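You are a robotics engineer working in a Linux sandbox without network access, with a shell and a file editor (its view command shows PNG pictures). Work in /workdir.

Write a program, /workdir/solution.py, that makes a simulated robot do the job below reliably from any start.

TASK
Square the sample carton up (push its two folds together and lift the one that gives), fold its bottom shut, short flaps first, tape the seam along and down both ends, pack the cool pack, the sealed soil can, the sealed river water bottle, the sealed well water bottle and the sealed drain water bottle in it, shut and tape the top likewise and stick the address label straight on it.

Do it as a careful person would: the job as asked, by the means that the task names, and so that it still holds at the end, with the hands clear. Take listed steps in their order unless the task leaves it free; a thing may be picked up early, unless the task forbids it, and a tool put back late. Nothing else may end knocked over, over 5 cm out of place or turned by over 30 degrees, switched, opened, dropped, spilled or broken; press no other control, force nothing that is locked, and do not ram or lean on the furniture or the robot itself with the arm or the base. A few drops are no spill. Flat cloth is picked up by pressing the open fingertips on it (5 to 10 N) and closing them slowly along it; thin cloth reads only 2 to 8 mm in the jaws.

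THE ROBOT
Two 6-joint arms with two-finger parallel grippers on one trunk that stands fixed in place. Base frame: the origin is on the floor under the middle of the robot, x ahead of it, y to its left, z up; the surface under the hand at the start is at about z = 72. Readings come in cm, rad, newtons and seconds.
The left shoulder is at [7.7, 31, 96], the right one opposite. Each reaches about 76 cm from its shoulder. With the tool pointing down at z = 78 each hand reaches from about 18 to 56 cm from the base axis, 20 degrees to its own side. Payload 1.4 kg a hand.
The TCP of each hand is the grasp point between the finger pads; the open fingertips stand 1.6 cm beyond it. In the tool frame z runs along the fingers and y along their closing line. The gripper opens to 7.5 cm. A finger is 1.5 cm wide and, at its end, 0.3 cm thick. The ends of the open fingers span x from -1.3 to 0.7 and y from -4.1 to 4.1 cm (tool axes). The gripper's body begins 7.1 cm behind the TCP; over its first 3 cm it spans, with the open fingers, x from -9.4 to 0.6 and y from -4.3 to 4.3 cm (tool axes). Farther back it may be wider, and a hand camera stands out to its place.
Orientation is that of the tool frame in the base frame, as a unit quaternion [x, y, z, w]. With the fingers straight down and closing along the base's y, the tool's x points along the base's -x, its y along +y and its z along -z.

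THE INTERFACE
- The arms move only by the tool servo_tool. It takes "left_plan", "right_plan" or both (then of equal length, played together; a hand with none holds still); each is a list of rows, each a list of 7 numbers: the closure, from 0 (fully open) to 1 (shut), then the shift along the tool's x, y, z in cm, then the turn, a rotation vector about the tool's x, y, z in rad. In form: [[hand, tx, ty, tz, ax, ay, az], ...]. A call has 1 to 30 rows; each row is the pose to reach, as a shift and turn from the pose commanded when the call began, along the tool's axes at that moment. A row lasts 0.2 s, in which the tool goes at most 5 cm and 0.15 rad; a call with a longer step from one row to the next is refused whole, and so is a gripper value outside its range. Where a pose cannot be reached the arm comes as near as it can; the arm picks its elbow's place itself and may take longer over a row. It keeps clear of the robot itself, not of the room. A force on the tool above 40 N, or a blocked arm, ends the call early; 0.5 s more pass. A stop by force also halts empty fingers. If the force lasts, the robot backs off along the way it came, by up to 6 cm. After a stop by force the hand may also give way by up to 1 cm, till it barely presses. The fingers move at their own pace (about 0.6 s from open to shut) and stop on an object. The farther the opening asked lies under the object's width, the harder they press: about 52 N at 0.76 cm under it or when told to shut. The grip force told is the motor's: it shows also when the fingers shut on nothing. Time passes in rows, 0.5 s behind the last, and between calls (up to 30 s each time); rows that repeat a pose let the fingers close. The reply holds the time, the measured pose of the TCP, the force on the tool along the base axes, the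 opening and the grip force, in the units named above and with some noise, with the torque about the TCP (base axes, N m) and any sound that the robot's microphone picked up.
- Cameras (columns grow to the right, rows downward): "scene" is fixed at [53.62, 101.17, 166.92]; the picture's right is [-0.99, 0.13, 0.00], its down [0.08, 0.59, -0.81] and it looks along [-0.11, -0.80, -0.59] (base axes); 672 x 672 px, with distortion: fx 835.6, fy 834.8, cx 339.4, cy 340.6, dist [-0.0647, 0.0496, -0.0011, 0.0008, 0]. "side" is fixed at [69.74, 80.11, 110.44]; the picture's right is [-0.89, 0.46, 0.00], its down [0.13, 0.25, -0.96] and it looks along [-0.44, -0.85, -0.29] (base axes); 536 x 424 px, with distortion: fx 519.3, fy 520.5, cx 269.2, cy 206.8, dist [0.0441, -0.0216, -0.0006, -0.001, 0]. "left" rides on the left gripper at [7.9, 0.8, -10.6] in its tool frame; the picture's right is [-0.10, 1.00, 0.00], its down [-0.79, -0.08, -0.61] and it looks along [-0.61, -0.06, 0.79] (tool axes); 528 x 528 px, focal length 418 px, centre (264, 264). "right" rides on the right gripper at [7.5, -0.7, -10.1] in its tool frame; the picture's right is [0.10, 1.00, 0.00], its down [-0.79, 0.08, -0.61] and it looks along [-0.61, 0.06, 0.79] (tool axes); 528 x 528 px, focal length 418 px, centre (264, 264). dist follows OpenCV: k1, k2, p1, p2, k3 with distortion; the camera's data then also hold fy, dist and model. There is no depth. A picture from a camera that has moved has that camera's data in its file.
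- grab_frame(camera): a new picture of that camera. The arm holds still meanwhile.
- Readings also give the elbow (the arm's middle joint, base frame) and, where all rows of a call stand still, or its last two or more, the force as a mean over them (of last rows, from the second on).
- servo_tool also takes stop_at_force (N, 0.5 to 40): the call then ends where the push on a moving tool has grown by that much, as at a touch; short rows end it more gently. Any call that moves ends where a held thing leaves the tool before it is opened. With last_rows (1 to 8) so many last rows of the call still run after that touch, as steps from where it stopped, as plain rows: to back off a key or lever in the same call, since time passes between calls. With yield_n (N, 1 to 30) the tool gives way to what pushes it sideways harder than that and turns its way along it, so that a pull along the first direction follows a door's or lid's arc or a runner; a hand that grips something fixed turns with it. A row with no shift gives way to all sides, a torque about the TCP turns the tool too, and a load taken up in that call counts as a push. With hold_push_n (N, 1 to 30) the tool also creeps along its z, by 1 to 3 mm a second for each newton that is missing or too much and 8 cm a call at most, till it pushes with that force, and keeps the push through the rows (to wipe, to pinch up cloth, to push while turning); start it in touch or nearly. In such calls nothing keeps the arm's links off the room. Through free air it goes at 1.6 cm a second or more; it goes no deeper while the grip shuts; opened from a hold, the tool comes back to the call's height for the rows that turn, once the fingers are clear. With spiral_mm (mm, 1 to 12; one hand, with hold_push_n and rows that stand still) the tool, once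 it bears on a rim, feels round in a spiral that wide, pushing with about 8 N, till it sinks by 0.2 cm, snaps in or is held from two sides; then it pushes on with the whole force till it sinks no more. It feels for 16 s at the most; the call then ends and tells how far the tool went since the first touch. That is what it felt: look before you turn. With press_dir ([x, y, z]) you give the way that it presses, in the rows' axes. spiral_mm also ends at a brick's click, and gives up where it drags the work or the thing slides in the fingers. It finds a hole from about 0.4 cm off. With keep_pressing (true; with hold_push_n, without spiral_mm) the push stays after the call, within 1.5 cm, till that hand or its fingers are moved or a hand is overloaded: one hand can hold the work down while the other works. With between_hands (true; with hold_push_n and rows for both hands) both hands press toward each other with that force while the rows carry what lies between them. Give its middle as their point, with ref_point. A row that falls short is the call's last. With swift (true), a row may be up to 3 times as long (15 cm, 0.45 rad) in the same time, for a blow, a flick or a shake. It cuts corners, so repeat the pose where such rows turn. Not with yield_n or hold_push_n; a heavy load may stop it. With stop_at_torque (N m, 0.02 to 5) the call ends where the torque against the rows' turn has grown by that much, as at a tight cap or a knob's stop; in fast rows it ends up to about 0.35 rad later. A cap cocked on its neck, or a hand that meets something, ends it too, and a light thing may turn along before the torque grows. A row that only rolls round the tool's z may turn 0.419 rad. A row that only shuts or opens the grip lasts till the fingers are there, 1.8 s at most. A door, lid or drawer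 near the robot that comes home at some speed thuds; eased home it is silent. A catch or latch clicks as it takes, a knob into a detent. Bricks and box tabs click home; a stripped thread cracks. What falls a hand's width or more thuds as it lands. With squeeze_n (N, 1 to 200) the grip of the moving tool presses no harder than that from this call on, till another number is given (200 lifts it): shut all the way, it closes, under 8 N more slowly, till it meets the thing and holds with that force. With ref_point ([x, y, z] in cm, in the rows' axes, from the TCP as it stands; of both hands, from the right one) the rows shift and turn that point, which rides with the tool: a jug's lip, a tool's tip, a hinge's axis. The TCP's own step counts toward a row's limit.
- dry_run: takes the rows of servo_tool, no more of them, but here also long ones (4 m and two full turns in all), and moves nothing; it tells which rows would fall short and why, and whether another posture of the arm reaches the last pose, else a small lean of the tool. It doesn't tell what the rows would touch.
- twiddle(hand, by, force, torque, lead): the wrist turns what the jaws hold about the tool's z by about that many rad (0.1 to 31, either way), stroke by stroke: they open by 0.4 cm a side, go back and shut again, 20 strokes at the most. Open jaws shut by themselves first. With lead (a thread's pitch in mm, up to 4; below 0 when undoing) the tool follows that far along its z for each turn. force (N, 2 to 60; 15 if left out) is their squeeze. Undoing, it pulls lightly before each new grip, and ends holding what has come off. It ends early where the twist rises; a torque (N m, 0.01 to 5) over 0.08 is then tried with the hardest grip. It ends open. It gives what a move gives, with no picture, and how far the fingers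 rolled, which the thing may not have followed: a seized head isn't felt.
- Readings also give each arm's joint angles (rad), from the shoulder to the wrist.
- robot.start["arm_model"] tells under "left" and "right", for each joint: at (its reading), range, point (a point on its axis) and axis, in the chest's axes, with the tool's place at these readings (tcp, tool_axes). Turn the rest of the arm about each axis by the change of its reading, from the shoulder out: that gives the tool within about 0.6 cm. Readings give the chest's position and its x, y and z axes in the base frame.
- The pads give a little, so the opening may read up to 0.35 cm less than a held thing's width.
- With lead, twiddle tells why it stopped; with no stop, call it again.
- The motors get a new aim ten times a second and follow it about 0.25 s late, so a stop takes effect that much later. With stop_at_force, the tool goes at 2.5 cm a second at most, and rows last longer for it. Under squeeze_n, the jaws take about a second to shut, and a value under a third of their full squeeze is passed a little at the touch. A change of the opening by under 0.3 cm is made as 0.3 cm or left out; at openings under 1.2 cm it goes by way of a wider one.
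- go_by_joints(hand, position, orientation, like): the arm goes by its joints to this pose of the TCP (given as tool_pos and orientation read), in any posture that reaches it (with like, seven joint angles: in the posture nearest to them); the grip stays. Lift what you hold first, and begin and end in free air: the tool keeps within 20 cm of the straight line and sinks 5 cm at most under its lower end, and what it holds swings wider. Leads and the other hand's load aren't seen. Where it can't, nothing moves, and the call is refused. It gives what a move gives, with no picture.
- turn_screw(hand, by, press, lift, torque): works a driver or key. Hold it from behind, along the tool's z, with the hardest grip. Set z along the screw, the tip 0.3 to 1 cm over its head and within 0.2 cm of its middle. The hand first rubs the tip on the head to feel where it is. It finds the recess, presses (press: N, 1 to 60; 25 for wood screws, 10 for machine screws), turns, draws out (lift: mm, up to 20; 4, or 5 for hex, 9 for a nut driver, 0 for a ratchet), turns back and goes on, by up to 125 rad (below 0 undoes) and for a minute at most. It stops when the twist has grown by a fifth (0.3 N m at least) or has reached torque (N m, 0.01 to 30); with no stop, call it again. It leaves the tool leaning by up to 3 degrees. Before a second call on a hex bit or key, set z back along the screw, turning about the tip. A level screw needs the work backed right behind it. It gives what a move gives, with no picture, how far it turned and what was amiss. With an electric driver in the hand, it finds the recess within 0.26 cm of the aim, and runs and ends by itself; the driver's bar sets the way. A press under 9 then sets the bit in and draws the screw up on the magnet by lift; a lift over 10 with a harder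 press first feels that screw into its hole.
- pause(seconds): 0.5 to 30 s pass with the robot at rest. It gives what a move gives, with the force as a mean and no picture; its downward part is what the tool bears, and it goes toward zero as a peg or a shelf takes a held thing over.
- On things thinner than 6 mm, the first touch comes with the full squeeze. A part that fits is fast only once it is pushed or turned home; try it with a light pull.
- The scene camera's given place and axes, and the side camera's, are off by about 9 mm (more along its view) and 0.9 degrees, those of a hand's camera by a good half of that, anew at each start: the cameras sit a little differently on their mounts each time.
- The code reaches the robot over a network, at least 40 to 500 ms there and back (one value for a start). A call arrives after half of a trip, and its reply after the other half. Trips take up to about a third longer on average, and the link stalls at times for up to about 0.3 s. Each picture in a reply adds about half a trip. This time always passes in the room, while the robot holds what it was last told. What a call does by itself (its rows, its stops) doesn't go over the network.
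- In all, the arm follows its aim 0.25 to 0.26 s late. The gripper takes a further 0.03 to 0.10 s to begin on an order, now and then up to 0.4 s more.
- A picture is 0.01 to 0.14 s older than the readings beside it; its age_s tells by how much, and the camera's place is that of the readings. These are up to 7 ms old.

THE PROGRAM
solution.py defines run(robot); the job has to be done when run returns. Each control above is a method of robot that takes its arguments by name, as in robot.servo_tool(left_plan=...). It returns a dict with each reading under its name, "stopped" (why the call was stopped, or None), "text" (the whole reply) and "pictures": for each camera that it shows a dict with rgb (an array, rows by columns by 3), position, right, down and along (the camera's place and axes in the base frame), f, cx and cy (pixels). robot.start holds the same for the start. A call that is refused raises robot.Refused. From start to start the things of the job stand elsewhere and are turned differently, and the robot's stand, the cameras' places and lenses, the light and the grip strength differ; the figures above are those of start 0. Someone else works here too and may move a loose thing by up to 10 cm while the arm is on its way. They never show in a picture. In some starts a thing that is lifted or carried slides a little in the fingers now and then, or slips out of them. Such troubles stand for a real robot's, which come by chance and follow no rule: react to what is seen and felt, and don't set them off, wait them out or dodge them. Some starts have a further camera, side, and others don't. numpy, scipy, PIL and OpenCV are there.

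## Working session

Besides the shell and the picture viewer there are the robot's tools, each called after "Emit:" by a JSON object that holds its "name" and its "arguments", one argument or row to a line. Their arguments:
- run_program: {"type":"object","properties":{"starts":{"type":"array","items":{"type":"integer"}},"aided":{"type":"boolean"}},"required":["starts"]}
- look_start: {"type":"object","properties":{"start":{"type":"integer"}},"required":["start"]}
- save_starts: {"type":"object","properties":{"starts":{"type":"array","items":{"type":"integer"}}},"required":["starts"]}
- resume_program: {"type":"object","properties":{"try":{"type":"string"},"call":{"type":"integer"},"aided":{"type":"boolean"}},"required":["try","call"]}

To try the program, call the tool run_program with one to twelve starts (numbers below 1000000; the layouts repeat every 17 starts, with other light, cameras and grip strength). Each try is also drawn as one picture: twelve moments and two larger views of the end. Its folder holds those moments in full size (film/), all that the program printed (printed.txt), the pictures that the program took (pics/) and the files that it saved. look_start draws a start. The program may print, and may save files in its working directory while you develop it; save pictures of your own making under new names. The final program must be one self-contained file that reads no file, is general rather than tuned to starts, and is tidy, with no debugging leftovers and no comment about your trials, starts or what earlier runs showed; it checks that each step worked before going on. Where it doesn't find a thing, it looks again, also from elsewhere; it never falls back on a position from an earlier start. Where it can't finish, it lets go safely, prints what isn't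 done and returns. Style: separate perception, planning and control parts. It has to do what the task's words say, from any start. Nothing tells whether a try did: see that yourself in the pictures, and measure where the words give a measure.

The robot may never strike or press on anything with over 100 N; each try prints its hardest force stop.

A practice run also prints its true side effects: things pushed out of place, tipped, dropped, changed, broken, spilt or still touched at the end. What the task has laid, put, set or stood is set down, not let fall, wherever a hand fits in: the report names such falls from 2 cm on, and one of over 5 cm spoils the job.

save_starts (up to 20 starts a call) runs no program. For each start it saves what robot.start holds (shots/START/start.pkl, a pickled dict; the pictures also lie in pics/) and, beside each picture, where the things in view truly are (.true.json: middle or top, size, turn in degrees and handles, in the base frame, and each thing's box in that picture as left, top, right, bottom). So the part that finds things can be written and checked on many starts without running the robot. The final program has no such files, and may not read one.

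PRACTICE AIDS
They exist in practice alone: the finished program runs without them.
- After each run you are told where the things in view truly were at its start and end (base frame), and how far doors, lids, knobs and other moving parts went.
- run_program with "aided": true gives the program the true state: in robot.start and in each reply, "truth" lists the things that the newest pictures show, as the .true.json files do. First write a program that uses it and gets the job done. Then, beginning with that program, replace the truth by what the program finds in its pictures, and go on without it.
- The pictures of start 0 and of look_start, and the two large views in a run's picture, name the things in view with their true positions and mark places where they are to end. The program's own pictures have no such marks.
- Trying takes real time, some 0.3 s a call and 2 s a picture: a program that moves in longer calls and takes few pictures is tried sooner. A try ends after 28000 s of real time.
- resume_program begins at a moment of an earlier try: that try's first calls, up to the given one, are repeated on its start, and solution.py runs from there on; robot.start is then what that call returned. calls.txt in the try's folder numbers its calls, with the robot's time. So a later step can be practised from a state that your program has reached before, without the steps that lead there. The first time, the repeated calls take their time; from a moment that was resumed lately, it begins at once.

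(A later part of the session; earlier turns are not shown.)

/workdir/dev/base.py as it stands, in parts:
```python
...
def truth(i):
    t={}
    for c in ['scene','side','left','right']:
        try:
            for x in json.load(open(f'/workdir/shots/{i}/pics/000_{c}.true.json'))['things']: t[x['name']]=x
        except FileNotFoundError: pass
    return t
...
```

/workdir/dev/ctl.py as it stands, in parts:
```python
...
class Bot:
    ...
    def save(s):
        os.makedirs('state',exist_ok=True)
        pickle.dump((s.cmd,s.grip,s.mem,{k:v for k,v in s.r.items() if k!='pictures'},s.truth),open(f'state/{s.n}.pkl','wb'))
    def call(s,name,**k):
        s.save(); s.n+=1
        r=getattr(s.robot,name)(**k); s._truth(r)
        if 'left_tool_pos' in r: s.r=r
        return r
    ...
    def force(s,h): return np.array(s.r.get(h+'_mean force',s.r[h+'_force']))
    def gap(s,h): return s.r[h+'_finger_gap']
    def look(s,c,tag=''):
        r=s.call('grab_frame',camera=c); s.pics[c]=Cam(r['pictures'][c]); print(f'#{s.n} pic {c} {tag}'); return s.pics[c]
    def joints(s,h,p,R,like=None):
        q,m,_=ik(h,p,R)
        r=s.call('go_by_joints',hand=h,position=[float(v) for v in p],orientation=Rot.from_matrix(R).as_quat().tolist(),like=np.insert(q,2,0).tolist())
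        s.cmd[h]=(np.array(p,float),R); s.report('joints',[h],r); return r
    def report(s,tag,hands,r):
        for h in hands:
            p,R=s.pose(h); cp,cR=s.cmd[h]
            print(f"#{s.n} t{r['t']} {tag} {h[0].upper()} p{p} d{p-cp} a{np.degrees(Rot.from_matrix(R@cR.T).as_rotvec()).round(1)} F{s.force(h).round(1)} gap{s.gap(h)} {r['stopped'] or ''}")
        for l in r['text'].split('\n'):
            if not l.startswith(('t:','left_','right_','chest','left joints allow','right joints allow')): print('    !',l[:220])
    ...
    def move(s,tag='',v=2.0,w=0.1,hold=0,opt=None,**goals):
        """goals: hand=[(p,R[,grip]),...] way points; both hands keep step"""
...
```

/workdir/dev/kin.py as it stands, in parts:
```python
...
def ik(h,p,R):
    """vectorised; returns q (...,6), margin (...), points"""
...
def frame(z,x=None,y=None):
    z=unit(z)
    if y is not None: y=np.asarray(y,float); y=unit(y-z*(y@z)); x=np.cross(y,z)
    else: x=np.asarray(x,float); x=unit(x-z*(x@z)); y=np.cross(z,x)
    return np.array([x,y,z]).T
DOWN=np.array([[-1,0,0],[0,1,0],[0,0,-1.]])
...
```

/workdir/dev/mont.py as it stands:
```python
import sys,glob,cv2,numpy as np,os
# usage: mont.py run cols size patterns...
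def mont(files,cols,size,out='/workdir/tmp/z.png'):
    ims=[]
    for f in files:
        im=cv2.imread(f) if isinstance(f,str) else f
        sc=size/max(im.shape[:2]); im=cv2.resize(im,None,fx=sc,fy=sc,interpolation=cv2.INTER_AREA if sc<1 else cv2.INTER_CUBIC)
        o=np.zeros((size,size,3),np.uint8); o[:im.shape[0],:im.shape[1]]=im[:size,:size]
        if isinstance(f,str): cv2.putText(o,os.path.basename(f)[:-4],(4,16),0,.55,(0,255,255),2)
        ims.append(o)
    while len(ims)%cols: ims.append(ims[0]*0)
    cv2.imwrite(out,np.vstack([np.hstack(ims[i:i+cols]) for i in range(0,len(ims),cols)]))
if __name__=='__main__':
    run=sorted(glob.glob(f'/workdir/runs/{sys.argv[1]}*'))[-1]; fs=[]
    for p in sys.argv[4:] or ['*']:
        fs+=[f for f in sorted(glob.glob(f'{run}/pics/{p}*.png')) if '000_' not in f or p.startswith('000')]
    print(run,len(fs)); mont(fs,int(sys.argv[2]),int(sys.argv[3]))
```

View /workdir/tmp/z.png

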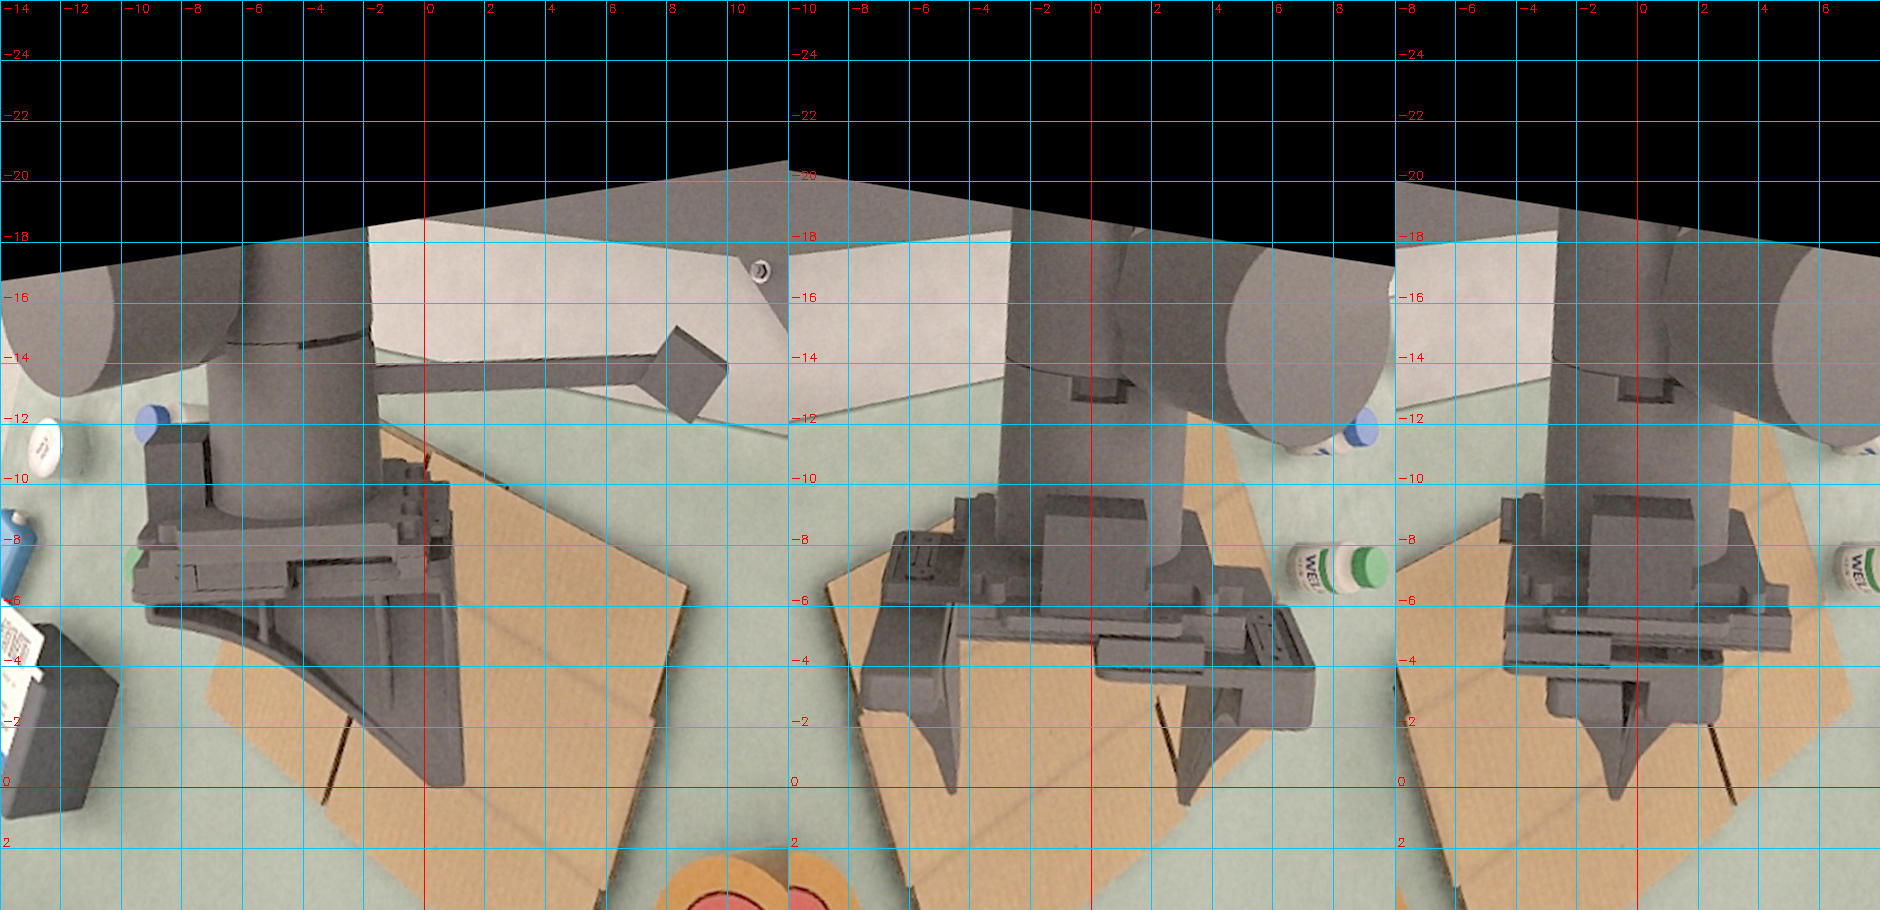

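```bash
cd /workdir; cat > solution.py <<'E'
import sys; sys.path.insert(0,'/workdir/dev')
import shutil
def run(robot):
    shutil.copy('/workdir/dev/exp.py','exp_copy.py')
    out=sys.stdout; sys.stdout=open('log.txt','w',buffering=1)
    import ctl, exp
    b=ctl.Bot(robot)
    try: exp.main(b)
    finally: b.save(); sys.stdout=out
E
cat >> dev/ctl.py <<'E'
Z=np.array([0,0,1.]); TIP=np.array([0.1,0,1.6])
def tipat(pt,R,*g,off=TIP): return (np.asarray(pt,float)-R@off,R,*g)
def show(b,flaps=True):
    t=b.truth; c=t['carton']; s=f"   T carton {c['centre']} yaw {c['yaw']} tilt {c['tilt']} |"
    for k,x in t.items():
        if 'now' in x and (flaps or 'wall' in k): s+=' '+''.join(w[0] for w in k.split()[1:]).replace('bb','Bb').replace('bt','Bt')+f"={x['now']:.0f}"
    print(s)
E
cat > dev/exp.py <<'E'
from ctl import *
def main(b):
    c=b.truth['carton']; a=math.radians(c['yaw']); u=np.array([math.cos(a),math.sin(a),0]); v=np.cross(Z,u); c=np.array(c['centre']); c[2]=72
    A=c-11.5*u; B=c+11.5*u; C=c+27.5*u
    t=math.radians(38)
    RL=frame(u*math.sin(t)-Z*math.cos(t),x=-v); RR=frame(-u*math.sin(t)-Z*math.cos(t),x=-v)
    b.joints('left',*tipat(A-2*u+10*Z,RL)); b.joints('right',*tipat(C+2*u+10*Z,RR))
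    b.move(left=(None,None,1),right=(None,None,1),hold=3)
    b.move(left=tipat(A-2*u+1*Z,RL),right=tipat(C+2*u+1*Z,RR),v=1.5,hold=2)
    b.look('left'); b.look('right')
    for z in (0.5,0,-0.4): b.move(left=tipat(A-2*u+z*Z,RL),right=tipat(C+2*u+z*Z,RR),hold=3)
    b.move(left=tipat(A-2*u+0*Z,RL),right=tipat(C+2*u+0*Z,RR),hold=3)
    b.move(left=tipat(A+0*u,RL),right=tipat(C-0*u,RR),v=.3,hold=3); show(b,0)
    b.look('left'); b.look('right')
    b.move(left=tipat(A+0.5*u,RL),right=tipat(C-.5*u,RR),v=.3,hold=3); show(b,0)
    for th in (10,20,35,50,65,80,90):
        r=15.0
        b.move(left=tipat(A+0.5*u,RL),right=tipat(B+r*(u*math.cos(math.radians(th))+Z*math.sin(math.radians(th))),RR),v=.5,hold=2); show(b,0)
        if th in (20,50,90): b.look('scene'); b.look('side')
E
cat > dev/lg <<'E'
#!/bin/bash
d=$(ls -d /workdir/runs/${1:-}* | tail -1); echo $d; cut -c1-${W:-190} $d/log.txt | tail -${2:-80}
E
chmod +x dev/lg
```

```text
(no output)
```

Emit:
{"name": "run_program", "arguments": {
  "starts": [7],
  "aided": true
}}

```text
start 7: the program ran to its end; ended at 38 s after 27 calls; force stops 0; side effects: pk carton right is still touched; pk carton left is still touched; picture: runs/004_start7/film.png
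truly, at the start (base frame, cm): sample carton middle [36.3, 14.1, 72.2], turned -70.0 degrees; cool pack middle [31.0, 35.9, 73.2], turned -28.0 degrees; sample carton inside top [32.1, 12.6, 80.3], turned -70.0 degrees; sealed soil can middle [43.6, 46.7, 73.6], turned -84.0 degrees; sealed river water bottle middle [56.0, 19.3, 75.8], turned 133.0 degrees; sealed well water bottle middle [48.2, 33.5, 75.8], turned 167.0 degrees; sealed drain water bottle middle [55.4, 54.7, 75.8], turned 44.0 degrees; address label middle [58.8, 42.0, 79.5], turned -82.0 degrees; red tape gun middle [44.2, -27.6, 74.9], turned 10.0 degrees; sample carton right bottom flap middle [34.6, -7.2, 72.5], turned to -0.0 degrees (shut 90.0, open 0.0); sample carton back bottom flap middle [33.1, -4.0, 73.1], turned to 0.0 degrees (shut 90.0, open 0.0); sample carton right wall middle [42.9, -4.3, 72.5], turned to 2.0 degrees (shut 90.0, open 0.0); sample carton back wall middle [41.7, -1.0, 73.1], turned to 178.0 degrees (shut 90.0, open 0.0)
truly, at the end (base frame, cm): sample carton middle [36.2, 14.2, 72.3], turned -71.0 degrees; cool pack middle [31.0, 35.9, 73.2], turned -28.0 degrees; sealed soil can middle [43.6, 46.7, 73.6], turned -84.0 degrees; sealed river water bottle middle [56.0, 19.3, 75.8], turned 133.0 degrees; sealed well water bottle middle [48.2, 33.5, 75.8], turned 167.0 degrees; sealed drain water bottle middle [55.4, 54.7, 75.8], turned 44.0 degrees; address label middle [58.8, 42.0, 79.5], turned -82.0 degrees; sample carton left wall middle [32.4, 25.0, 80.7], turned to 89.3 degrees (shut 90.0, open 0.0); sample carton right wall middle [40.2, 3.0, 80.4], turned to 89.3 degrees (shut 90.0, open 0.0); sample carton left bottom flap middle [24.2, 22.1, 80.7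], turned to 0.0 degrees (shut 90.0, open 0.0); sample carton left top flap middle [40.7, 27.9, 80.7], turned to 0.0 degrees (shut 90.0, open 0.0); sample carton right top flap middle [48.4, 5.9, 80.3], turned to -0.0 degrees (shut 90.0, open 0.0); sample carton back wall middle [36.4, 13.8, 88.7], turned to 90.7 degrees (shut 90.0, open 0.0); sample carton right bottom flap middle [31.9, 0.1, 80.3], turned to -0.0 degrees (shut 90.0, open 0.0); sample carton back top flap middle [45.0, 16.8, 88.7], turned to 0.0 degrees (shut 90.0, open 0.0); sample carton front bottom flap middle [27.6, 11.1, 72.3], turned to 0.0 degrees (shut 90.0, open 0.0)
truly, parts that move: sample carton right bottom flap turns from 90 (shut) to 0 (open) degrees: -0 at the start, -0 to -0 on the way, -0 at the end; sample carton back bottom flap turns from 90 (shut) to 0 (open) degrees: 0 at the start, 0 to 0 on the way, -0 at the end; sample carton right wall turns from 90 (shut) to 0 (open) degrees: 2 at the start, 2 to 89.3 on the way, 89.3 at the end; sample carton back wall turns from 90 (shut) to 0 (open) degrees: 178 at the start, 90.7 to 178 on the way, 90.7 at the end; sample carton left wall turns from 90 (shut) to 0 (open) degrees: 2 at the start, 2 to 89.3 on the way, 89.3 at the end; sample carton left top flap turns from 90 (shut) to 0 (open) degrees: 0 at the start, 0 to 0 on the way, 0 at the end; sample carton left bottom flap turns from 90 (shut) to 0 (open) degrees: 0 at the start, 0 to 0 on the way, 0 at the end; sample carton front top flap turns from 90 (shut) to 0 (open) degrees: 0 at the start, 0 to 0 on the way, 0 at the end
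```

```bash
cd /workdir; dev/lg; python3 dev/mont.py 0 4 420
```

```text
/workdir/runs/004_start7
#1 t1.6 joints L p[31.85 28.08 83.49] d[0.41 0.33 0.23] a[ 1.  -0.7  0. ] F[-0.4  0.7  1.2] gap7.51 
#2 t3.1 joints R p[ 46.65 -14.7   83.62] d[-0.17 -0.19  0.36] a[-0.9  0.3 -0.1] F[-6.2 -0.1 -0.1] gap7.51 
#3 t4.9  L p[31.64 28.01 83.42] d[0.2  0.26 0.16] a[ 0.9 -0.4 -0.1] F[0.3 0.4 0.7] gap0.0 
#3 t4.9  R p[ 46.82 -14.62  83.59] d[-0.   -0.11  0.33] a[-0.4 -0.3  0.1] F[-2.   0.   0.2] gap0.0 
#4 t7.2  L p[31.68 28.04 74.53] d[0.24 0.29 0.27] a[ 0.8 -0.3  0. ] F[-0.4  0.4  1.3] gap0.0 
#4 t7.2  R p[ 47.07 -14.56  74.76] d[ 0.25 -0.05  0.5 ] a[-0.4 -0.6  0.2] F[-2.  -0.3  1. ] gap0.0 
#5 pic left 
#6 pic right 
#7 t9.2  L p[31.64 28.05 73.91] d[0.2  0.3  0.15] a[ 0.8 -0.2 -0. ] F[0.3 0.3 1.5] gap0.0 
#7 t9.2  R p[ 47.12 -14.54  74.47] d[ 0.3  -0.03  0.71] a[-0.4 -0.7  0.3] F[-1.8 -0.3  2.6] gap0.0 
#8 t10.7  L p[31.58 28.01 73.47] d[0.14 0.26 0.21] a[ 0.8 -0.2 -0. ] F[0.1 0.4 1.3] gap0.0 
#8 t10.7  R p[ 47.16 -14.54  74.44] d[ 0.34 -0.03  1.18] a[-0.4 -0.7  0.3] F[-3.2 -0.5  4.4] gap0.0 
#9 t12.2  L p[31.45 27.98 72.98] d[0.01 0.23 0.12] a[ 0.7  0.2 -0. ] F[-0.6  0.3  1. ] gap0.0 
#9 t12.2  R p[ 47.17 -14.53  74.42] d[ 0.35 -0.02  1.56] a[-0.3 -0.9  0.1] F[-3.6 -0.1  5.1] gap0.0 
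#10 t13.7  L p[31.4  27.95 73.  ] d[-0.04  0.2  -0.26] a[0.6 0.3 0. ] F[ 0.7  0.5 -1.2] gap0.0 
#10 t13.7  R p[ 47.15 -14.5   74.45] d[0.33 0.01 1.19] a[-0.3 -0.8  0.1] F[-1.6 -0.1  4. ] gap0.0 
#11 t16.3  L p[31.97 26.1  73.02] d[-0.15  0.23 -0.24] a[ 0.3  0.7 -0. ] F[ 1.   1.  -1.1] gap0.0 
#11 t16.3  R p[ 46.9  -13.28  74.01] d[ 0.76 -0.65  0.75] a[-0.3 -1.2 -0.3] F[ 4.8 -1.6  3.7] gap0.0 
   T carton [36.3, 14.1, 72.2] yaw -70.0 tilt 0 | rw=2 bw=178 lw=2
#12 pic left 
#13 pic right 
#14 t18.5  L p[32.14 25.66 73.02] d[-0.15  0.26 -0.24] a[0.2 0.9 0.3] F[0.9 2.2 0. ] gap0.0 
#14 t18.5  R p[ 46.62 -12.55  73.93] d[ 0.65 -0.39  0.67] a[-0.2 -1.3 -0.2] F[ 3.5 -0.9  2.2] gap0.0 
   T carton [36.4, 14.0, 72.2] yaw -70.0 tilt 0 | rw=2 bw=178 lw=2
#15 t20.8  L p[32.14 25.65 73.02] d[-0.15  0.25 -0.24] a[0.2 0.9 0.3] F[0.4 3.4 1.1] gap0.0 
#15 t20.8  R p[ 46.37 -12.54  74.76] d[ 0.65 -1.06 -1.11] a[-0.8 -1.1 -0.2] F[ 4.9 -2.2 -2.1] gap0.0 
   T carton [36.4, 14.0, 72.4] yaw -70.0 tilt 1 | rw=2 bw=178 lw=2
#16 t23.1  L p[32.13 25.66 73.02] d[-0.16  0.26 -0.24] a[0.2 0.9 0.3] F[-0.2  3.8  0.9] gap0.0 
#16 t23.1  R p[ 46.28 -12.34  77.25] d[ 0.79 -1.5  -1.14] a[-1.3 -1.8 -0.3] F[ 5.9 -3.3 -1.6] gap0.0 
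   T carton [36.4, 14.0, 73.1] yaw -70.0 tilt 5 | rw=2 bw=178 lw=2
#17 pic scene 
#18 pic side 
#19 t26.3  L p[32.12 25.7  73.01] d[-0.17  0.3  -0.25] a[0.3 0.9 0.3] F[-0.7  4.9  2.2] gap0.0 
#19 t26.3  R p[ 46.26 -11.71  80.52] d[ 1.39 -2.57 -1.34] a[-2.9 -2.8 -0.8] F[ 4.1 -6.3 -0.5] gap0.0 
   T carton [36.3, 14.2, 74.0] yaw -70.0 tilt 9 | rw=2 bw=178 lw=2
#20 t29.0  L p[32.09 25.79 72.99] d[-0.2   0.39 -0.27] a[0.4 1.2 0.5] F[-1.1  5.9  2.9] gap0.0 
#20 t29.0  R p[ 46.44 -10.73  83.44] d[ 2.48 -4.07 -1.31] a[-5.  -4.9 -1.6] F[ 4.4 -9.8  0.9] gap0.0 
   T carton [36.3, 14.4, 74.9] yaw -70.0 tilt 14 | rw=2 bw=178 lw=2
#21 pic scene 
#22 pic side 
#23 t32.2  L p[32.02 25.95 72.92] d[-0.27  0.55 -0.34] a[1.1 1.2 0.6] F[-0.4  4.7  1.5] gap0.0 
#23 t32.2  R p[44.58 -5.82 86.51] d[ 1.75 -2.27 -0.35] a[-2.7 -3.4 -1.5] F[ 2.8 -5.8  3.9] gap0.0 
   T carton [36.3, 14.3, 72.2] yaw -70.0 tilt 0 | rw=55 bw=125 lw=55
#24 t34.9  L p[32.02 25.95 72.92] d[-0.27  0.55 -0.34] a[1.1 1.2 0.6] F[-0.1  4.   1. ] gap0.0 
#24 t34.9  R p[42.84 -0.99 89.01] d[ 1.29 -0.94  0.98] a[ 0.4 -2.2 -1.4] F[ 1.5 -3.5  4. ] gap0.0 
   T carton [36.3, 14.2, 72.3] yaw -70.0 tilt 1 | rw=76 bw=104 lw=76
#25 t37.2  L p[32.02 25.94 72.92] d[-0.27  0.54 -0.34] a[1.1 1.2 0.6] F[-0.2  3.6  0.4] gap0.0 
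#25 t37.2  R p[41.65  2.12 89.5 ] d[ 0.99 -0.28  1.24] a[ 1.8 -2.  -0.9] F[ 1.  -1.9  2.9] gap0.0 
   T carton [36.2, 14.2, 72.3] yaw -71.0 tilt 1 | rw=89 bw=91 lw=89
#26 pic scene 
#27 pic side 
/workdir/runs/004_start7 10
```

View /workdir/tmp/z.png

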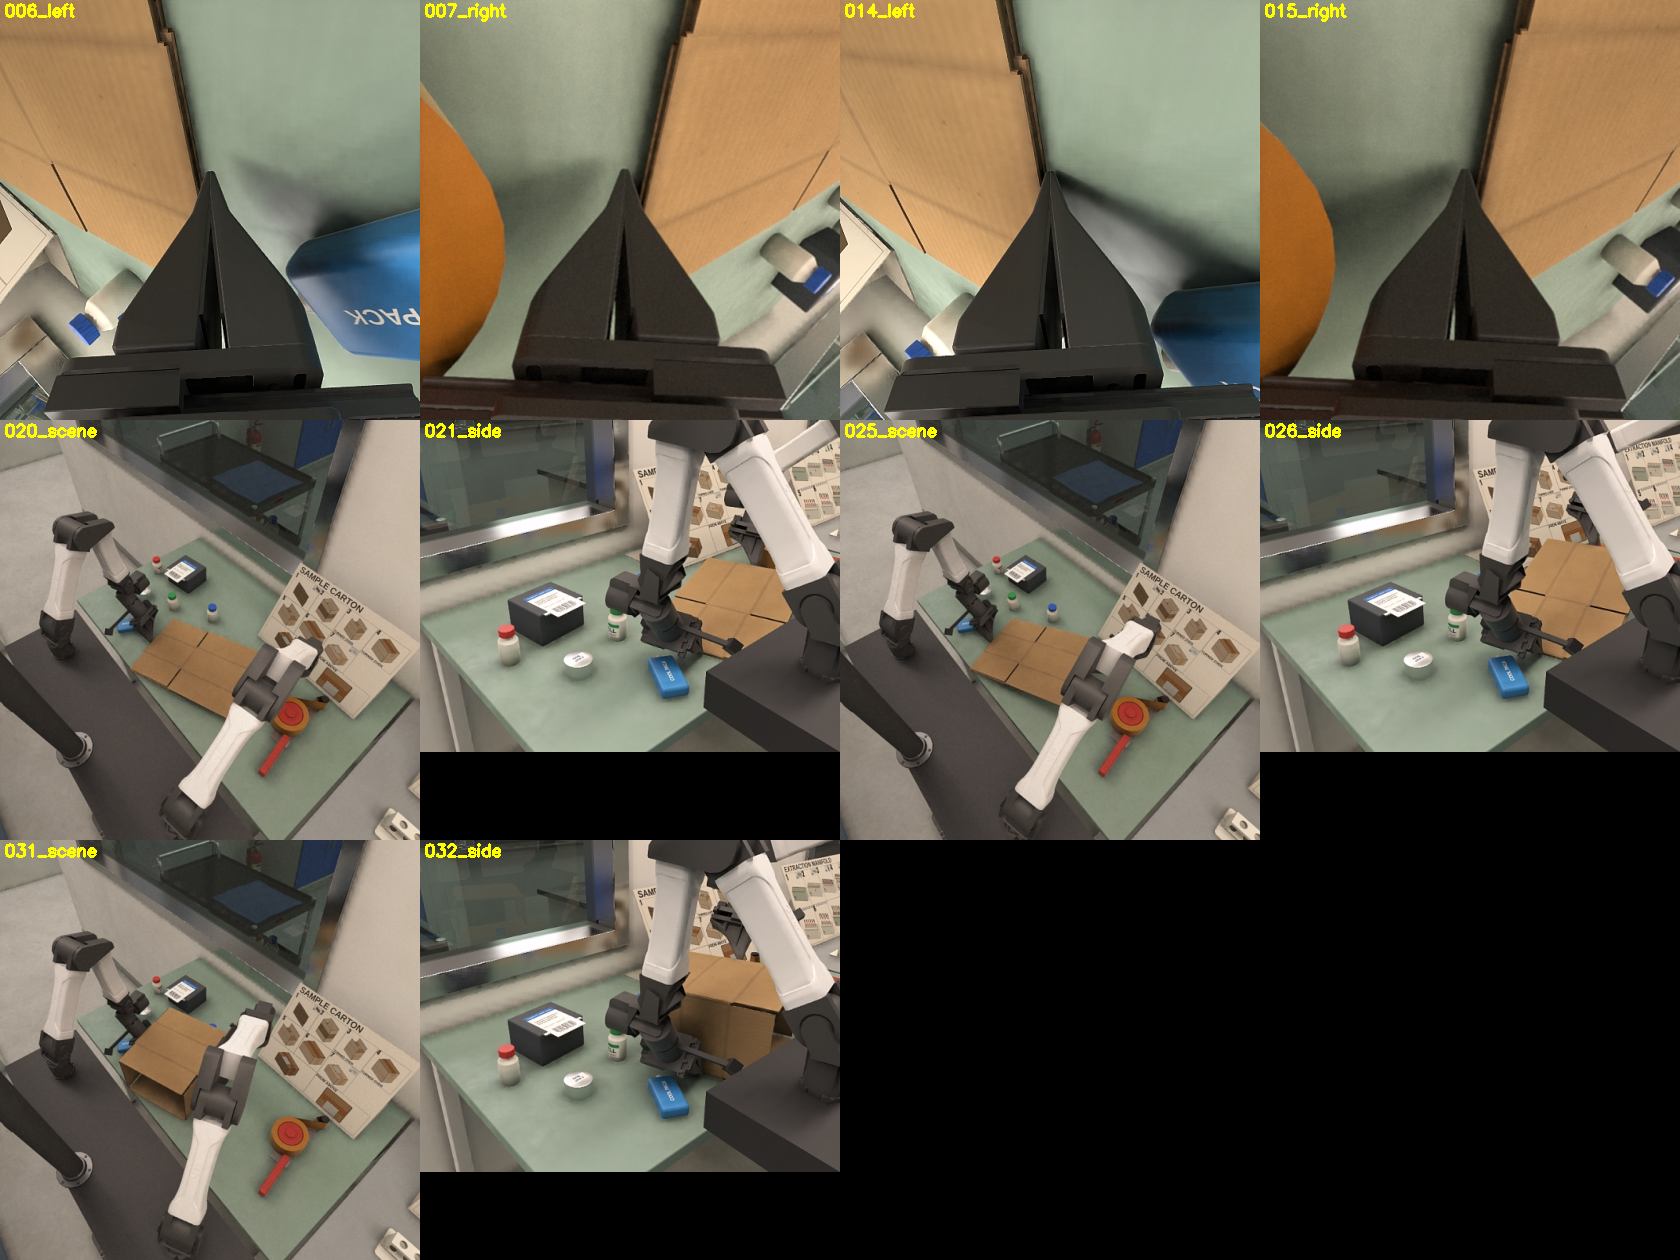

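```bash
cd /workdir; python3 - <<'E'
s=open('dev/ctl.py').read()
s=s.replace("print(f'#{s.n} pic {c} {tag}'); return","f=sorted(glob.glob(f'pics/*_{c}.png')); print(f'#{s.n} pic {os.path.basename(f[-1]) if f else c} {tag}'); return")
s=s.replace("""            print(f"#{s.n} t{r['t']} {tag} {h[0].upper()} p{p} d{p-cp} a{np.degrees(Rot.from_matrix(R@cR.T).as_rotvec()).round(1)} F{s.force(h).round(1)} gap{s.gap(h)} {r['stopped'] or ''}")""",
"""            f=lambda v,n=1:','.join(f'{x:.{n}f}' for x in v)
            out.append(f"{h[0].upper()} p{f(p)} d{f(p-cp)} a{np.degrees(Rot.from_matrix(R@cR.T).magnitude()):.0f} F{f(s.force(h),0)} g{s.gap(h):.1f}")
        print(f"#{s.n} {tag}",' | '.join(out),r['stopped'] or '')""")
s=s.replace("    def report(s,tag,hands,r):\n","    def report(s,tag,hands,r):\n        out=[]\n")
open('dev/ctl.py','w').write(s)
E
echo "004 25" > dev/resume.txt
cat > dev/exp.py <<'E'
from ctl import *
def main(b):
    c=b.truth['carton']; a=math.radians(c['yaw']); u=np.array([math.cos(a),math.sin(a),0]); v=np.cross(Z,u); c=np.array(c['centre']); c[2]=72
    A=c-11.5*u; B=c+11.5*u
    RR=b.cmd['right'][1]; RL=b.cmd['left'][1]
    def arc(th,r=15.): return tipat(B+r*(u*math.cos(math.radians(th))+Z*math.sin(math.radians(th))),RR)
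    b.look('side')
    for th in (80,70,60,50,40):
        b.move(right=arc(th),v=.7,hold=2); show(b,0)
    b.call('pause',seconds=5); show(b,0)
    b.move(right=[arc(t) for t in (60,70,80,90,100)],v=.7,hold=2); show(b,0)
    b.move(right=[arc(t) for t in (110,)],v=.7,hold=2); show(b,0); b.look('side')
    for th in (100,90,80,70,60):
        b.move(right=arc(th),v=.7,hold=2); show(b,0)
    b.call('pause',seconds=5); show(b,0); b.look('side')
E
```

```text
(no output)
```

Emit:
{"name": "resume_program", "arguments": {
  "try": "004_start7",
  "call": 25,
  "aided": true
}}

```text
start 7: the program ran to its end; ended at 76 s after 17 calls; force stops 0; side effects: pk carton right is still touched; pk carton back is still touched; picture: runs/005_start7/film.png
truly, at the start (base frame, cm): sample carton middle [36.3, 14.1, 72.2], turned -70.0 degrees; cool pack middle [31.0, 35.9, 73.2], turned -28.0 degrees; sample carton inside top [32.1, 12.6, 80.3], turned -70.0 degrees; sealed soil can middle [43.6, 46.7, 73.6], turned -84.0 degrees; sealed river water bottle middle [56.0, 19.3, 75.8], turned 133.0 degrees; sealed well water bottle middle [48.2, 33.5, 75.8], turned 167.0 degrees; sealed drain water bottle middle [55.4, 54.7, 75.8], turned 44.0 degrees; address label middle [58.8, 42.0, 79.5], turned -82.0 degrees; red tape gun middle [44.2, -27.6, 74.9], turned 10.0 degrees; sample carton right bottom flap middle [34.6, -7.2, 72.5], turned to -0.0 degrees (shut 90.0, open 0.0); sample carton back bottom flap middle [33.1, -4.0, 73.1], turned to 0.0 degrees (shut 90.0, open 0.0); sample carton right wall middle [42.9, -4.3, 72.5], turned to 2.0 degrees (shut 90.0, open 0.0); sample carton back wall middle [41.7, -1.0, 73.1], turned to 178.0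 degrees (shut 90.0, open 0.0)
truly, at the end (base frame, cm): sample carton middle [35.9, 13.3, 72.2], turned -73.0 degrees; cool pack middle [31.0, 35.9, 73.2], turned -28.0 degrees; sealed soil can middle [43.6, 46.7, 73.6], turned -84.0 degrees; sealed river water bottle middle [56.0, 19.3, 75.8], turned 133.0 degrees; sealed well water bottle middle [48.2, 33.5, 75.8], turned 167.0 degrees; sealed drain water bottle middle [55.4, 54.7, 75.8], turned 44.0 degrees; address label middle [58.8, 42.0, 79.5], turned -82.0 degrees; sample carton left wall middle [33.4, 21.5, 79.8], turned to 67.6 degrees (shut 90.0, open 0.0); sample carton right wall middle [40.3, -0.8, 79.7], turned to 67.6 degrees (shut 90.0, open 0.0); sample carton left bottom flap middle [25.0, 18.9, 79.8], turned to 0.0 degrees (shut 90.0, open 0.0); sample carton left top flap middle [41.7, 24.1, 79.8], turned to 1.2 degrees (shut 90.0, open 0.0); sample carton right top flap middle [48.6, 1.8, 79.7], turned to -0.0 degrees (shut 90.0, open 0.0); sample carton back wall middle [37.7, 7.5, 87.3], turned to 112.4 degrees (shut 90.0, open 0.0); sample carton right bottom flap middle [31.9, -3.4, 79.7], turned to -0.0 degrees (shut 90.0, open 0.0); sample carton back top flap middle [46.4, 10.2, 87.3], turned to 0.0 degrees (shut 90.0, open 0.0); sample carton front top flap middle [44.6, 16.0, 72.2], turned to 0.0 degrees (shut 90.0, open 0.0)
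truly, parts that move: sample carton right bottom flap turns from 90 (shut) to 0 (open) degrees: -0 at the start, -0 to -0 on the way, -0 at the end; sample carton back bottom flap turns from 90 (shut) to 0 (open) degrees: 0 at the start, 0 to 0 on the way, 0 at the end; sample carton right wall turns from 90 (shut) to 0 (open) degrees: 2 at the start, 2 to 113.6 on the way, 67.6 at the end; sample carton back wall turns from 90 (shut) to 0 (open) degrees: 178 at the start, 66.4 to 178 on the way, 112.4 at the end; sample carton left wall turns from 90 (shut) to 0 (open) degrees: 2 at the start, 2 to 113.6 on the way, 67.6 at the end; sample carton left top flap turns from 90 (shut) to 0 (open) degrees: 0 at the start, 0 to 1.2 on the way, 1.2 at the end; sample carton left bottom flap turns from 90 (shut) to 0 (open) degrees: 0 at the start, 0 to 0 on the way, 0 at the end; sample carton front top flap turns from 90 (shut) to 0 (open) degrees: 0 at the start, 0 to 0 on the way, 0 at the end
```

```bash
cd /workdir; dev/lg; ls runs runs/*/pics | tail -12
```

```text
/workdir/runs/005_start7
resumed 004 25 t 37.2 37.2
#26 pic 032_side.png 
#27  R p42.2,0.3,89.3 d1.0,0.4,1.3 a3 F4,-0,4 g0.0 
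   T carton [36.2, 14.2, 72.3] yaw -71.0 tilt 1 | rw=83 bw=97 lw=83
#28  R p42.9,-2.0,88.7 d0.8,0.4,1.4 a3 F1,-0,2 g0.0 
   T carton [36.2, 14.2, 72.3] yaw -71.0 tilt 0 | rw=73 bw=107 lw=73
#29  R p43.6,-4.5,87.6 d0.8,0.2,1.3 a3 F0,-1,2 g0.0 
   T carton [36.1, 14.2, 72.2] yaw -71.0 tilt 0 | rw=63 bw=117 lw=63
#30  R p44.2,-6.6,86.1 d0.7,0.1,1.4 a2 F1,-2,3 g0.0 
   T carton [36.1, 14.2, 72.2] yaw -71.0 tilt 0 | rw=53 bw=127 lw=53
#31  R p44.8,-8.6,84.2 d0.7,-0.1,1.3 a2 F-0,-2,3 g0.0 
   T carton [36.1, 14.2, 72.2] yaw -71.0 tilt 0 | rw=42 bw=138 lw=42
   T carton [36.1, 14.2, 72.2] yaw -71.0 tilt 0 | rw=42 bw=138 lw=42
#33  R p40.1,4.8,89.3 d0.5,-0.1,1.3 a2 F-4,-3,2 g0.0 
   T carton [35.9, 14.0, 72.4] yaw -73.0 tilt 1 | rw=101 bw=79 lw=101
#34  R p38.8,6.7,88.5 d0.1,-0.6,1.2 a1 F-3,-4,2 g0.0 
   T carton [36.0, 13.0, 72.6] yaw -73.0 tilt 2 | rw=114 bw=66 lw=114
#35 pic 045_side.png 
#36  R p39.4,5.7,88.8 d-0.1,0.8,0.7 a2 F2,2,2 g0.0 
   T carton [36.0, 13.0, 72.2] yaw -73.0 tilt 0 | rw=109 bw=71 lw=109
#37  R p40.3,3.2,89.3 d-0.1,0.8,1.1 a3 F3,1,3 g0.0 
   T carton [36.0, 13.0, 72.2] yaw -73.0 tilt 0 | rw=99 bw=81 lw=99
#38  R p41.2,0.8,89.4 d-0.0,0.8,1.4 a3 F2,1,4 g0.0 
   T carton [36.0, 13.0, 72.2] yaw -73.0 tilt 0 | rw=89 bw=91 lw=89
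#39  R p41.9,-1.8,89.1 d-0.1,0.6,1.7 a3 F2,-0,5 g0.0 
   T carton [36.0, 13.0, 72.2] yaw -73.0 tilt 0 | rw=79 bw=101 lw=79
#40  R p42.7,-4.2,88.2 d-0.1,0.4,2.0 a2 F0,-1,4 g0.0 
   T carton [35.9, 13.3, 72.2] yaw -73.0 tilt 0 | rw=68 bw=112 lw=68
   T carton [35.9, 13.3, 72.2] yaw -73.0 tilt 0 | rw=68 bw=112 lw=68
#42 pic 055_side.png 
031_scene.json
031_scene.png
032_side.json
032_side.png

runs/005_start7/pics:
032_side.json
032_side.png
045_side.json
045_side.png
055_side.json
055_side.png
```

```bash
cd /workdir; cat > dev/exp.py <<'E'
from ctl import *
def geo(b):
    c=b.truth['carton']; a=math.radians(c['yaw']); u=np.array([math.cos(a),math.sin(a),0]); v=np.cross(Z,u); c=np.array(c['centre']); c[2]=72
    return c,u,v
def main(b):
    b.look('side')
    RR=b.cmd['right'][1]; RL=b.cmd['left'][1]
    def arc(th,r=15.):
        c,u,v=geo(b); return tipat(c+11.5*u+r*(u*math.cos(math.radians(th))+Z*math.sin(math.radians(th))),RR)
    for goal in (110,125,140):
        b.move(right=(b.cmd['right'][0]+5*Z,None),v=1,hold=2); show(b,0)
        b.call('pause',seconds=4); show(b,0)
        th=b.truth['carton left wall']['now']; c,u,v=geo(b)
        b.move(right=[(arc(th)[0]+4*Z-1.5*u,RR),(arc(th)[0]-1.5*u,RR)],v=1,hold=2); show(b,0)
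        b.move(right=[(arc(t)[0]-1.5*u,RR) for t in np.linspace(th,goal,6)],left=(b.cmd['left'][0]-4*u*(goal==110),None),v=.7,hold=2); show(b,0); b.look('side')
    b.move(right=(b.cmd['right'][0]+10*Z,None),v=1,hold=2); show(b,0)
    b.call('pause',seconds=4); show(b,0)
E
```

```text
(no output)
```

Emit:
{"name": "resume_program", "arguments": {
  "try": "004_start7",
  "call": 25,
  "aided": true
}}

```text
start 7: the program ran to its end; ended at 102 s after 20 calls; force stops 0; side effects: pk carton left is still touched; pk cool is still touched; picture: runs/006_start7/film.png
truly, at the start (base frame, cm): sample carton middle [36.3, 14.1, 72.2], turned -70.0 degrees; cool pack middle [31.0, 35.9, 73.2], turned -28.0 degrees; sample carton inside top [32.1, 12.6, 80.3], turned -70.0 degrees; sealed soil can middle [43.6, 46.7, 73.6], turned -84.0 degrees; sealed river water bottle middle [56.0, 19.3, 75.8], turned 133.0 degrees; sealed well water bottle middle [48.2, 33.5, 75.8], turned 167.0 degrees; sealed drain water bottle middle [55.4, 54.7, 75.8], turned 44.0 degrees; address label middle [58.8, 42.0, 79.5], turned -82.0 degrees; red tape gun middle [44.2, -27.6, 74.9], turned 10.0 degrees; sample carton right bottom flap middle [34.6, -7.2, 72.5], turned to -0.0 degrees (shut 90.0, open 0.0); sample carton back bottom flap middle [33.1, -4.0, 73.1], turned to 0.0 degrees (shut 90.0, open 0.0); sample carton right wall middle [42.9, -4.3, 72.5], turned to 2.0 degrees (shut 90.0, open 0.0); sample carton back wall middle [41.7, -1.0, 73.1], turned to 178.0 degrees (shut 90.0, open 0.0)
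truly, at the end (base frame, cm): sample carton middle [34.5, 17.0, 72.2], turned -72.0 degrees; cool pack middle [31.0, 36.0, 73.2], turned -27.0 degrees; sample carton inside top [30.3, 15.6, 80.4], turned -72.0 degrees; sealed soil can middle [43.6, 46.7, 73.6], turned -84.0 degrees; sealed river water bottle middle [56.0, 19.3, 75.8], turned 133.0 degrees; sealed well water bottle middle [48.2, 33.5, 75.8], turned 167.0 degrees; sealed drain water bottle middle [55.4, 54.7, 75.8], turned 44.0 degrees; address label middle [58.8, 42.0, 79.5], turned -82.0 degrees; sample carton left wall middle [32.8, 22.3, 77.8], turned to 41.2 degrees (shut 90.0, open 0.0); sample carton left top flap middle [41.1, 25.0, 77.8], turned to 0.2 degrees (shut 90.0, open 0.0); sample carton left bottom flap middle [24.5, 19.6, 77.8], turned to 0.0 degrees (shut 90.0, open 0.0); sample carton back wall middle [38.3, 5.5, 83.1], turned to 138.8 degrees (shut 90.0, open 0.0); sample carton front bottom flap middle [25.8, 14.2, 72.2], turned to 0.3 degrees (shut 90.0, open 0.0); sample carton back bottom flap middle [29.6, 2.7, 83.1], turned to 0.0 degrees (shut 90.0, open 0.0); sample carton back top flap middle [46.9, 8.4, 83.1], turned to 0.0 degrees (shut 90.0, open 0.0); sample carton right wall middle [40.0, 0.2, 77.5], turned to 41.2 degrees (shut 90.0, open 0.0)
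truly, parts that move: sample carton right bottom flap turns from 90 (shut) to 0 (open) degrees: -0 at the start, -0 to -0 on the way, -0 at the end; sample carton back bottom flap turns from 90 (shut) to 0 (open) degrees: 0 at the start, 0 to 0 on the way, 0 at the end; sample carton right wall turns from 90 (shut) to 0 (open) degrees: 2 at the start, 2 to 109.2 on the way, 41.2 at the end; sample carton back wall turns from 90 (shut) to 0 (open) degrees: 178 at the start, 70.8 to 178 on the way, 138.8 at the end; sample carton left wall turns from 90 (shut) to 0 (open) degrees: 89.3 at the start, 41.2 to 109.2 on the way, 41.2 at the end; sample carton left bottom flap turns from 90 (shut) to 0 (open) degrees: 0 at the start, 0 to 0 on the way, 0 at the end; sample carton left top flap turns from 90 (shut) to 0 (open) degrees: 0 at the start, 0 to 0.2 on the way, 0.2 at the end; sample carton right top flap turns from 90 (shut) to 0 (open) degrees: -0 at the start, -0 to -0 on the way, -0 at the end
```

```bash
cd /workdir; dev/lg; python3 dev/mont.py 0 4 420
```

```text
/workdir/runs/006_start7
resumed 004 25 t 37.2 37.2
#26 pic 033_side.png 
#27  R p40.8,2.0,93.2 d0.1,-0.4,-0.1 a1 F-2,-2,-1 g0.0 
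   T carton [36.2, 14.2, 74.1] yaw -71.0 tilt 8 | rw=80 bw=100 lw=80
   T carton [36.2, 14.2, 74.1] yaw -71.0 tilt 8 | rw=80 bw=100 lw=80
#29  R p40.8,1.6,89.5 d0.1,0.2,1.4 a2 F4,0,5 g0.0 
   T carton [36.1, 14.1, 72.3] yaw -71.0 tilt 1 | rw=88 bw=92 lw=88
#30  R p38.0,8.5,88.8 d-0.1,-0.1,1.4 a1 F-3,-3,1 g0.0 | L p30.9,29.2,73.2 d-0.1,0.0,-0.1 a1 F-0,-1,1 g0.0 
   T carton [35.3, 15.5, 72.2] yaw -71.0 tilt 0 | rw=109 bw=71 lw=109
#31 pic 040_side.png 
#32  R p38.0,8.5,92.1 d-0.1,-0.1,-0.3 a0 F-2,-2,-1 g0.0 
   T carton [34.6, 16.7, 72.2] yaw -72.0 tilt 0 | rw=48 bw=132 lw=48
   T carton [34.6, 16.7, 72.2] yaw -72.0 tilt 0 | rw=48 bw=132 lw=48
#34  R p41.4,-3.2,85.2 d0.2,0.1,0.8 a1 F-1,-0,2 g0.0 
   T carton [34.5, 17.0, 72.2] yaw -72.0 tilt 0 | rw=44 bw=136 lw=44
#35  R p35.3,14.0,86.3 d-0.3,-0.2,0.5 a0 F-2,-2,-0 g0.0 | L p31.0,29.2,73.2 d-0.0,0.0,-0.1 a1 F-1,-1,0 g0.0 
#36  R p35.2,14.5,86.0 d-0.2,-0.3,0.4 a1 F-4,-4,0 g0.0 | L p31.0,29.2,73.2 d-0.0,0.0,-0.1 a1 F-1,-1,0 g0.0 
   T carton [34.5, 17.0, 72.2] yaw -72.0 tilt 0 | rw=44 bw=136 lw=44
#37 pic 048_side.png 
#38  R p35.3,14.7,89.6 d-0.1,-0.1,-0.9 a1 F0,0,-1 g0.0 
   T carton [34.5, 17.0, 72.2] yaw -72.0 tilt 0 | rw=44 bw=136 lw=44
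   T carton [34.5, 16.9, 72.2] yaw -72.0 tilt 0 | rw=44 bw=136 lw=44
#40  R p41.6,-3.9,84.5 d0.3,-0.1,0.9 a1 F-0,-1,2 g0.0 
   T carton [34.5, 17.0, 72.2] yaw -72.0 tilt 0 | rw=41 bw=139 lw=41
#41  R p36.1,11.9,87.4 d-0.1,-0.3,0.6 a1 F-2,-2,1 g0.0 | L p31.0,29.2,73.2 d-0.0,0.1,-0.1 a1 F-0,-1,1 g0.0 
#42  R p34.4,17.3,83.5 d-0.1,-0.3,0.6 a1 F-3,-4,0 g0.0 | L p31.0,29.2,73.2 d-0.0,0.1,-0.1 a1 F0,-0,1 g0.0 
   T carton [34.5, 17.0, 72.2] yaw -72.0 tilt 0 | rw=41 bw=139 lw=41
#43 pic 057_side.png 
#44  R p34.6,17.4,93.1 d0.1,-0.1,0.2 a1 F0,0,0 g0.0 
   T carton [34.5, 17.0, 72.2] yaw -72.0 tilt 0 | rw=41 bw=139 lw=41
   T carton [34.5, 17.0, 72.2] yaw -72.0 tilt 0 | rw=41 bw=139 lw=41
/workdir/runs/006_start7 4
```

```bash
cd /workdir
cat > dev/exp.py <<'E'
from ctl import *
def geo(b):
    c=b.truth['carton']; a=math.radians(c['yaw']); u=np.array([math.cos(a),math.sin(a),0]); v=np.cross(Z,u); c=np.array(c['centre']); c[2]=72
    return c,u,v
def main(b):
    b.look('side')
    c,u,v=geo(b)
    b.move(right=(b.cmd['right'][0]-1*Z,None),left=[(b.cmd['left'][0]-3*u+2*Z,None),(b.cmd['left'][0]-3*u+22*Z,None)],v=2,hold=1); show(b)
    H=c-5*v+16.7*Z-5*u
    t=math.radians(50); R=frame(v*math.sin(t)-Z*math.cos(t),x=Z)
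    R=frame(v*math.sin(t)-Z*math.cos(t),x=-Z)
    def arc(th,r=6.,off=0.6):
        a=math.radians(th); d=-v*math.cos(a)-Z*math.sin(a); n=-v*math.sin(a)+Z*math.cos(a)
        return tipat(H+r*d+off*n,R)
    print([ik('left',*arc(t))[1] for t in (-20,0,45,90,130)])
    b.joints('left',*arc(-30)); b.look('side')
    last=-30
    for goal in (45,90,110,135):
        b.move(left=[arc(t) for t in np.linspace(last,goal,8)],v=1,hold=2); show(b); b.look('side')
        last=goal-80
        b.move(left=[arc(t) for t in np.linspace(goal,last,8)],v=.7,hold=2); show(b)
    b.call('pause',seconds=20); show(b); b.look('side')
E
```

```text
(no output)
```

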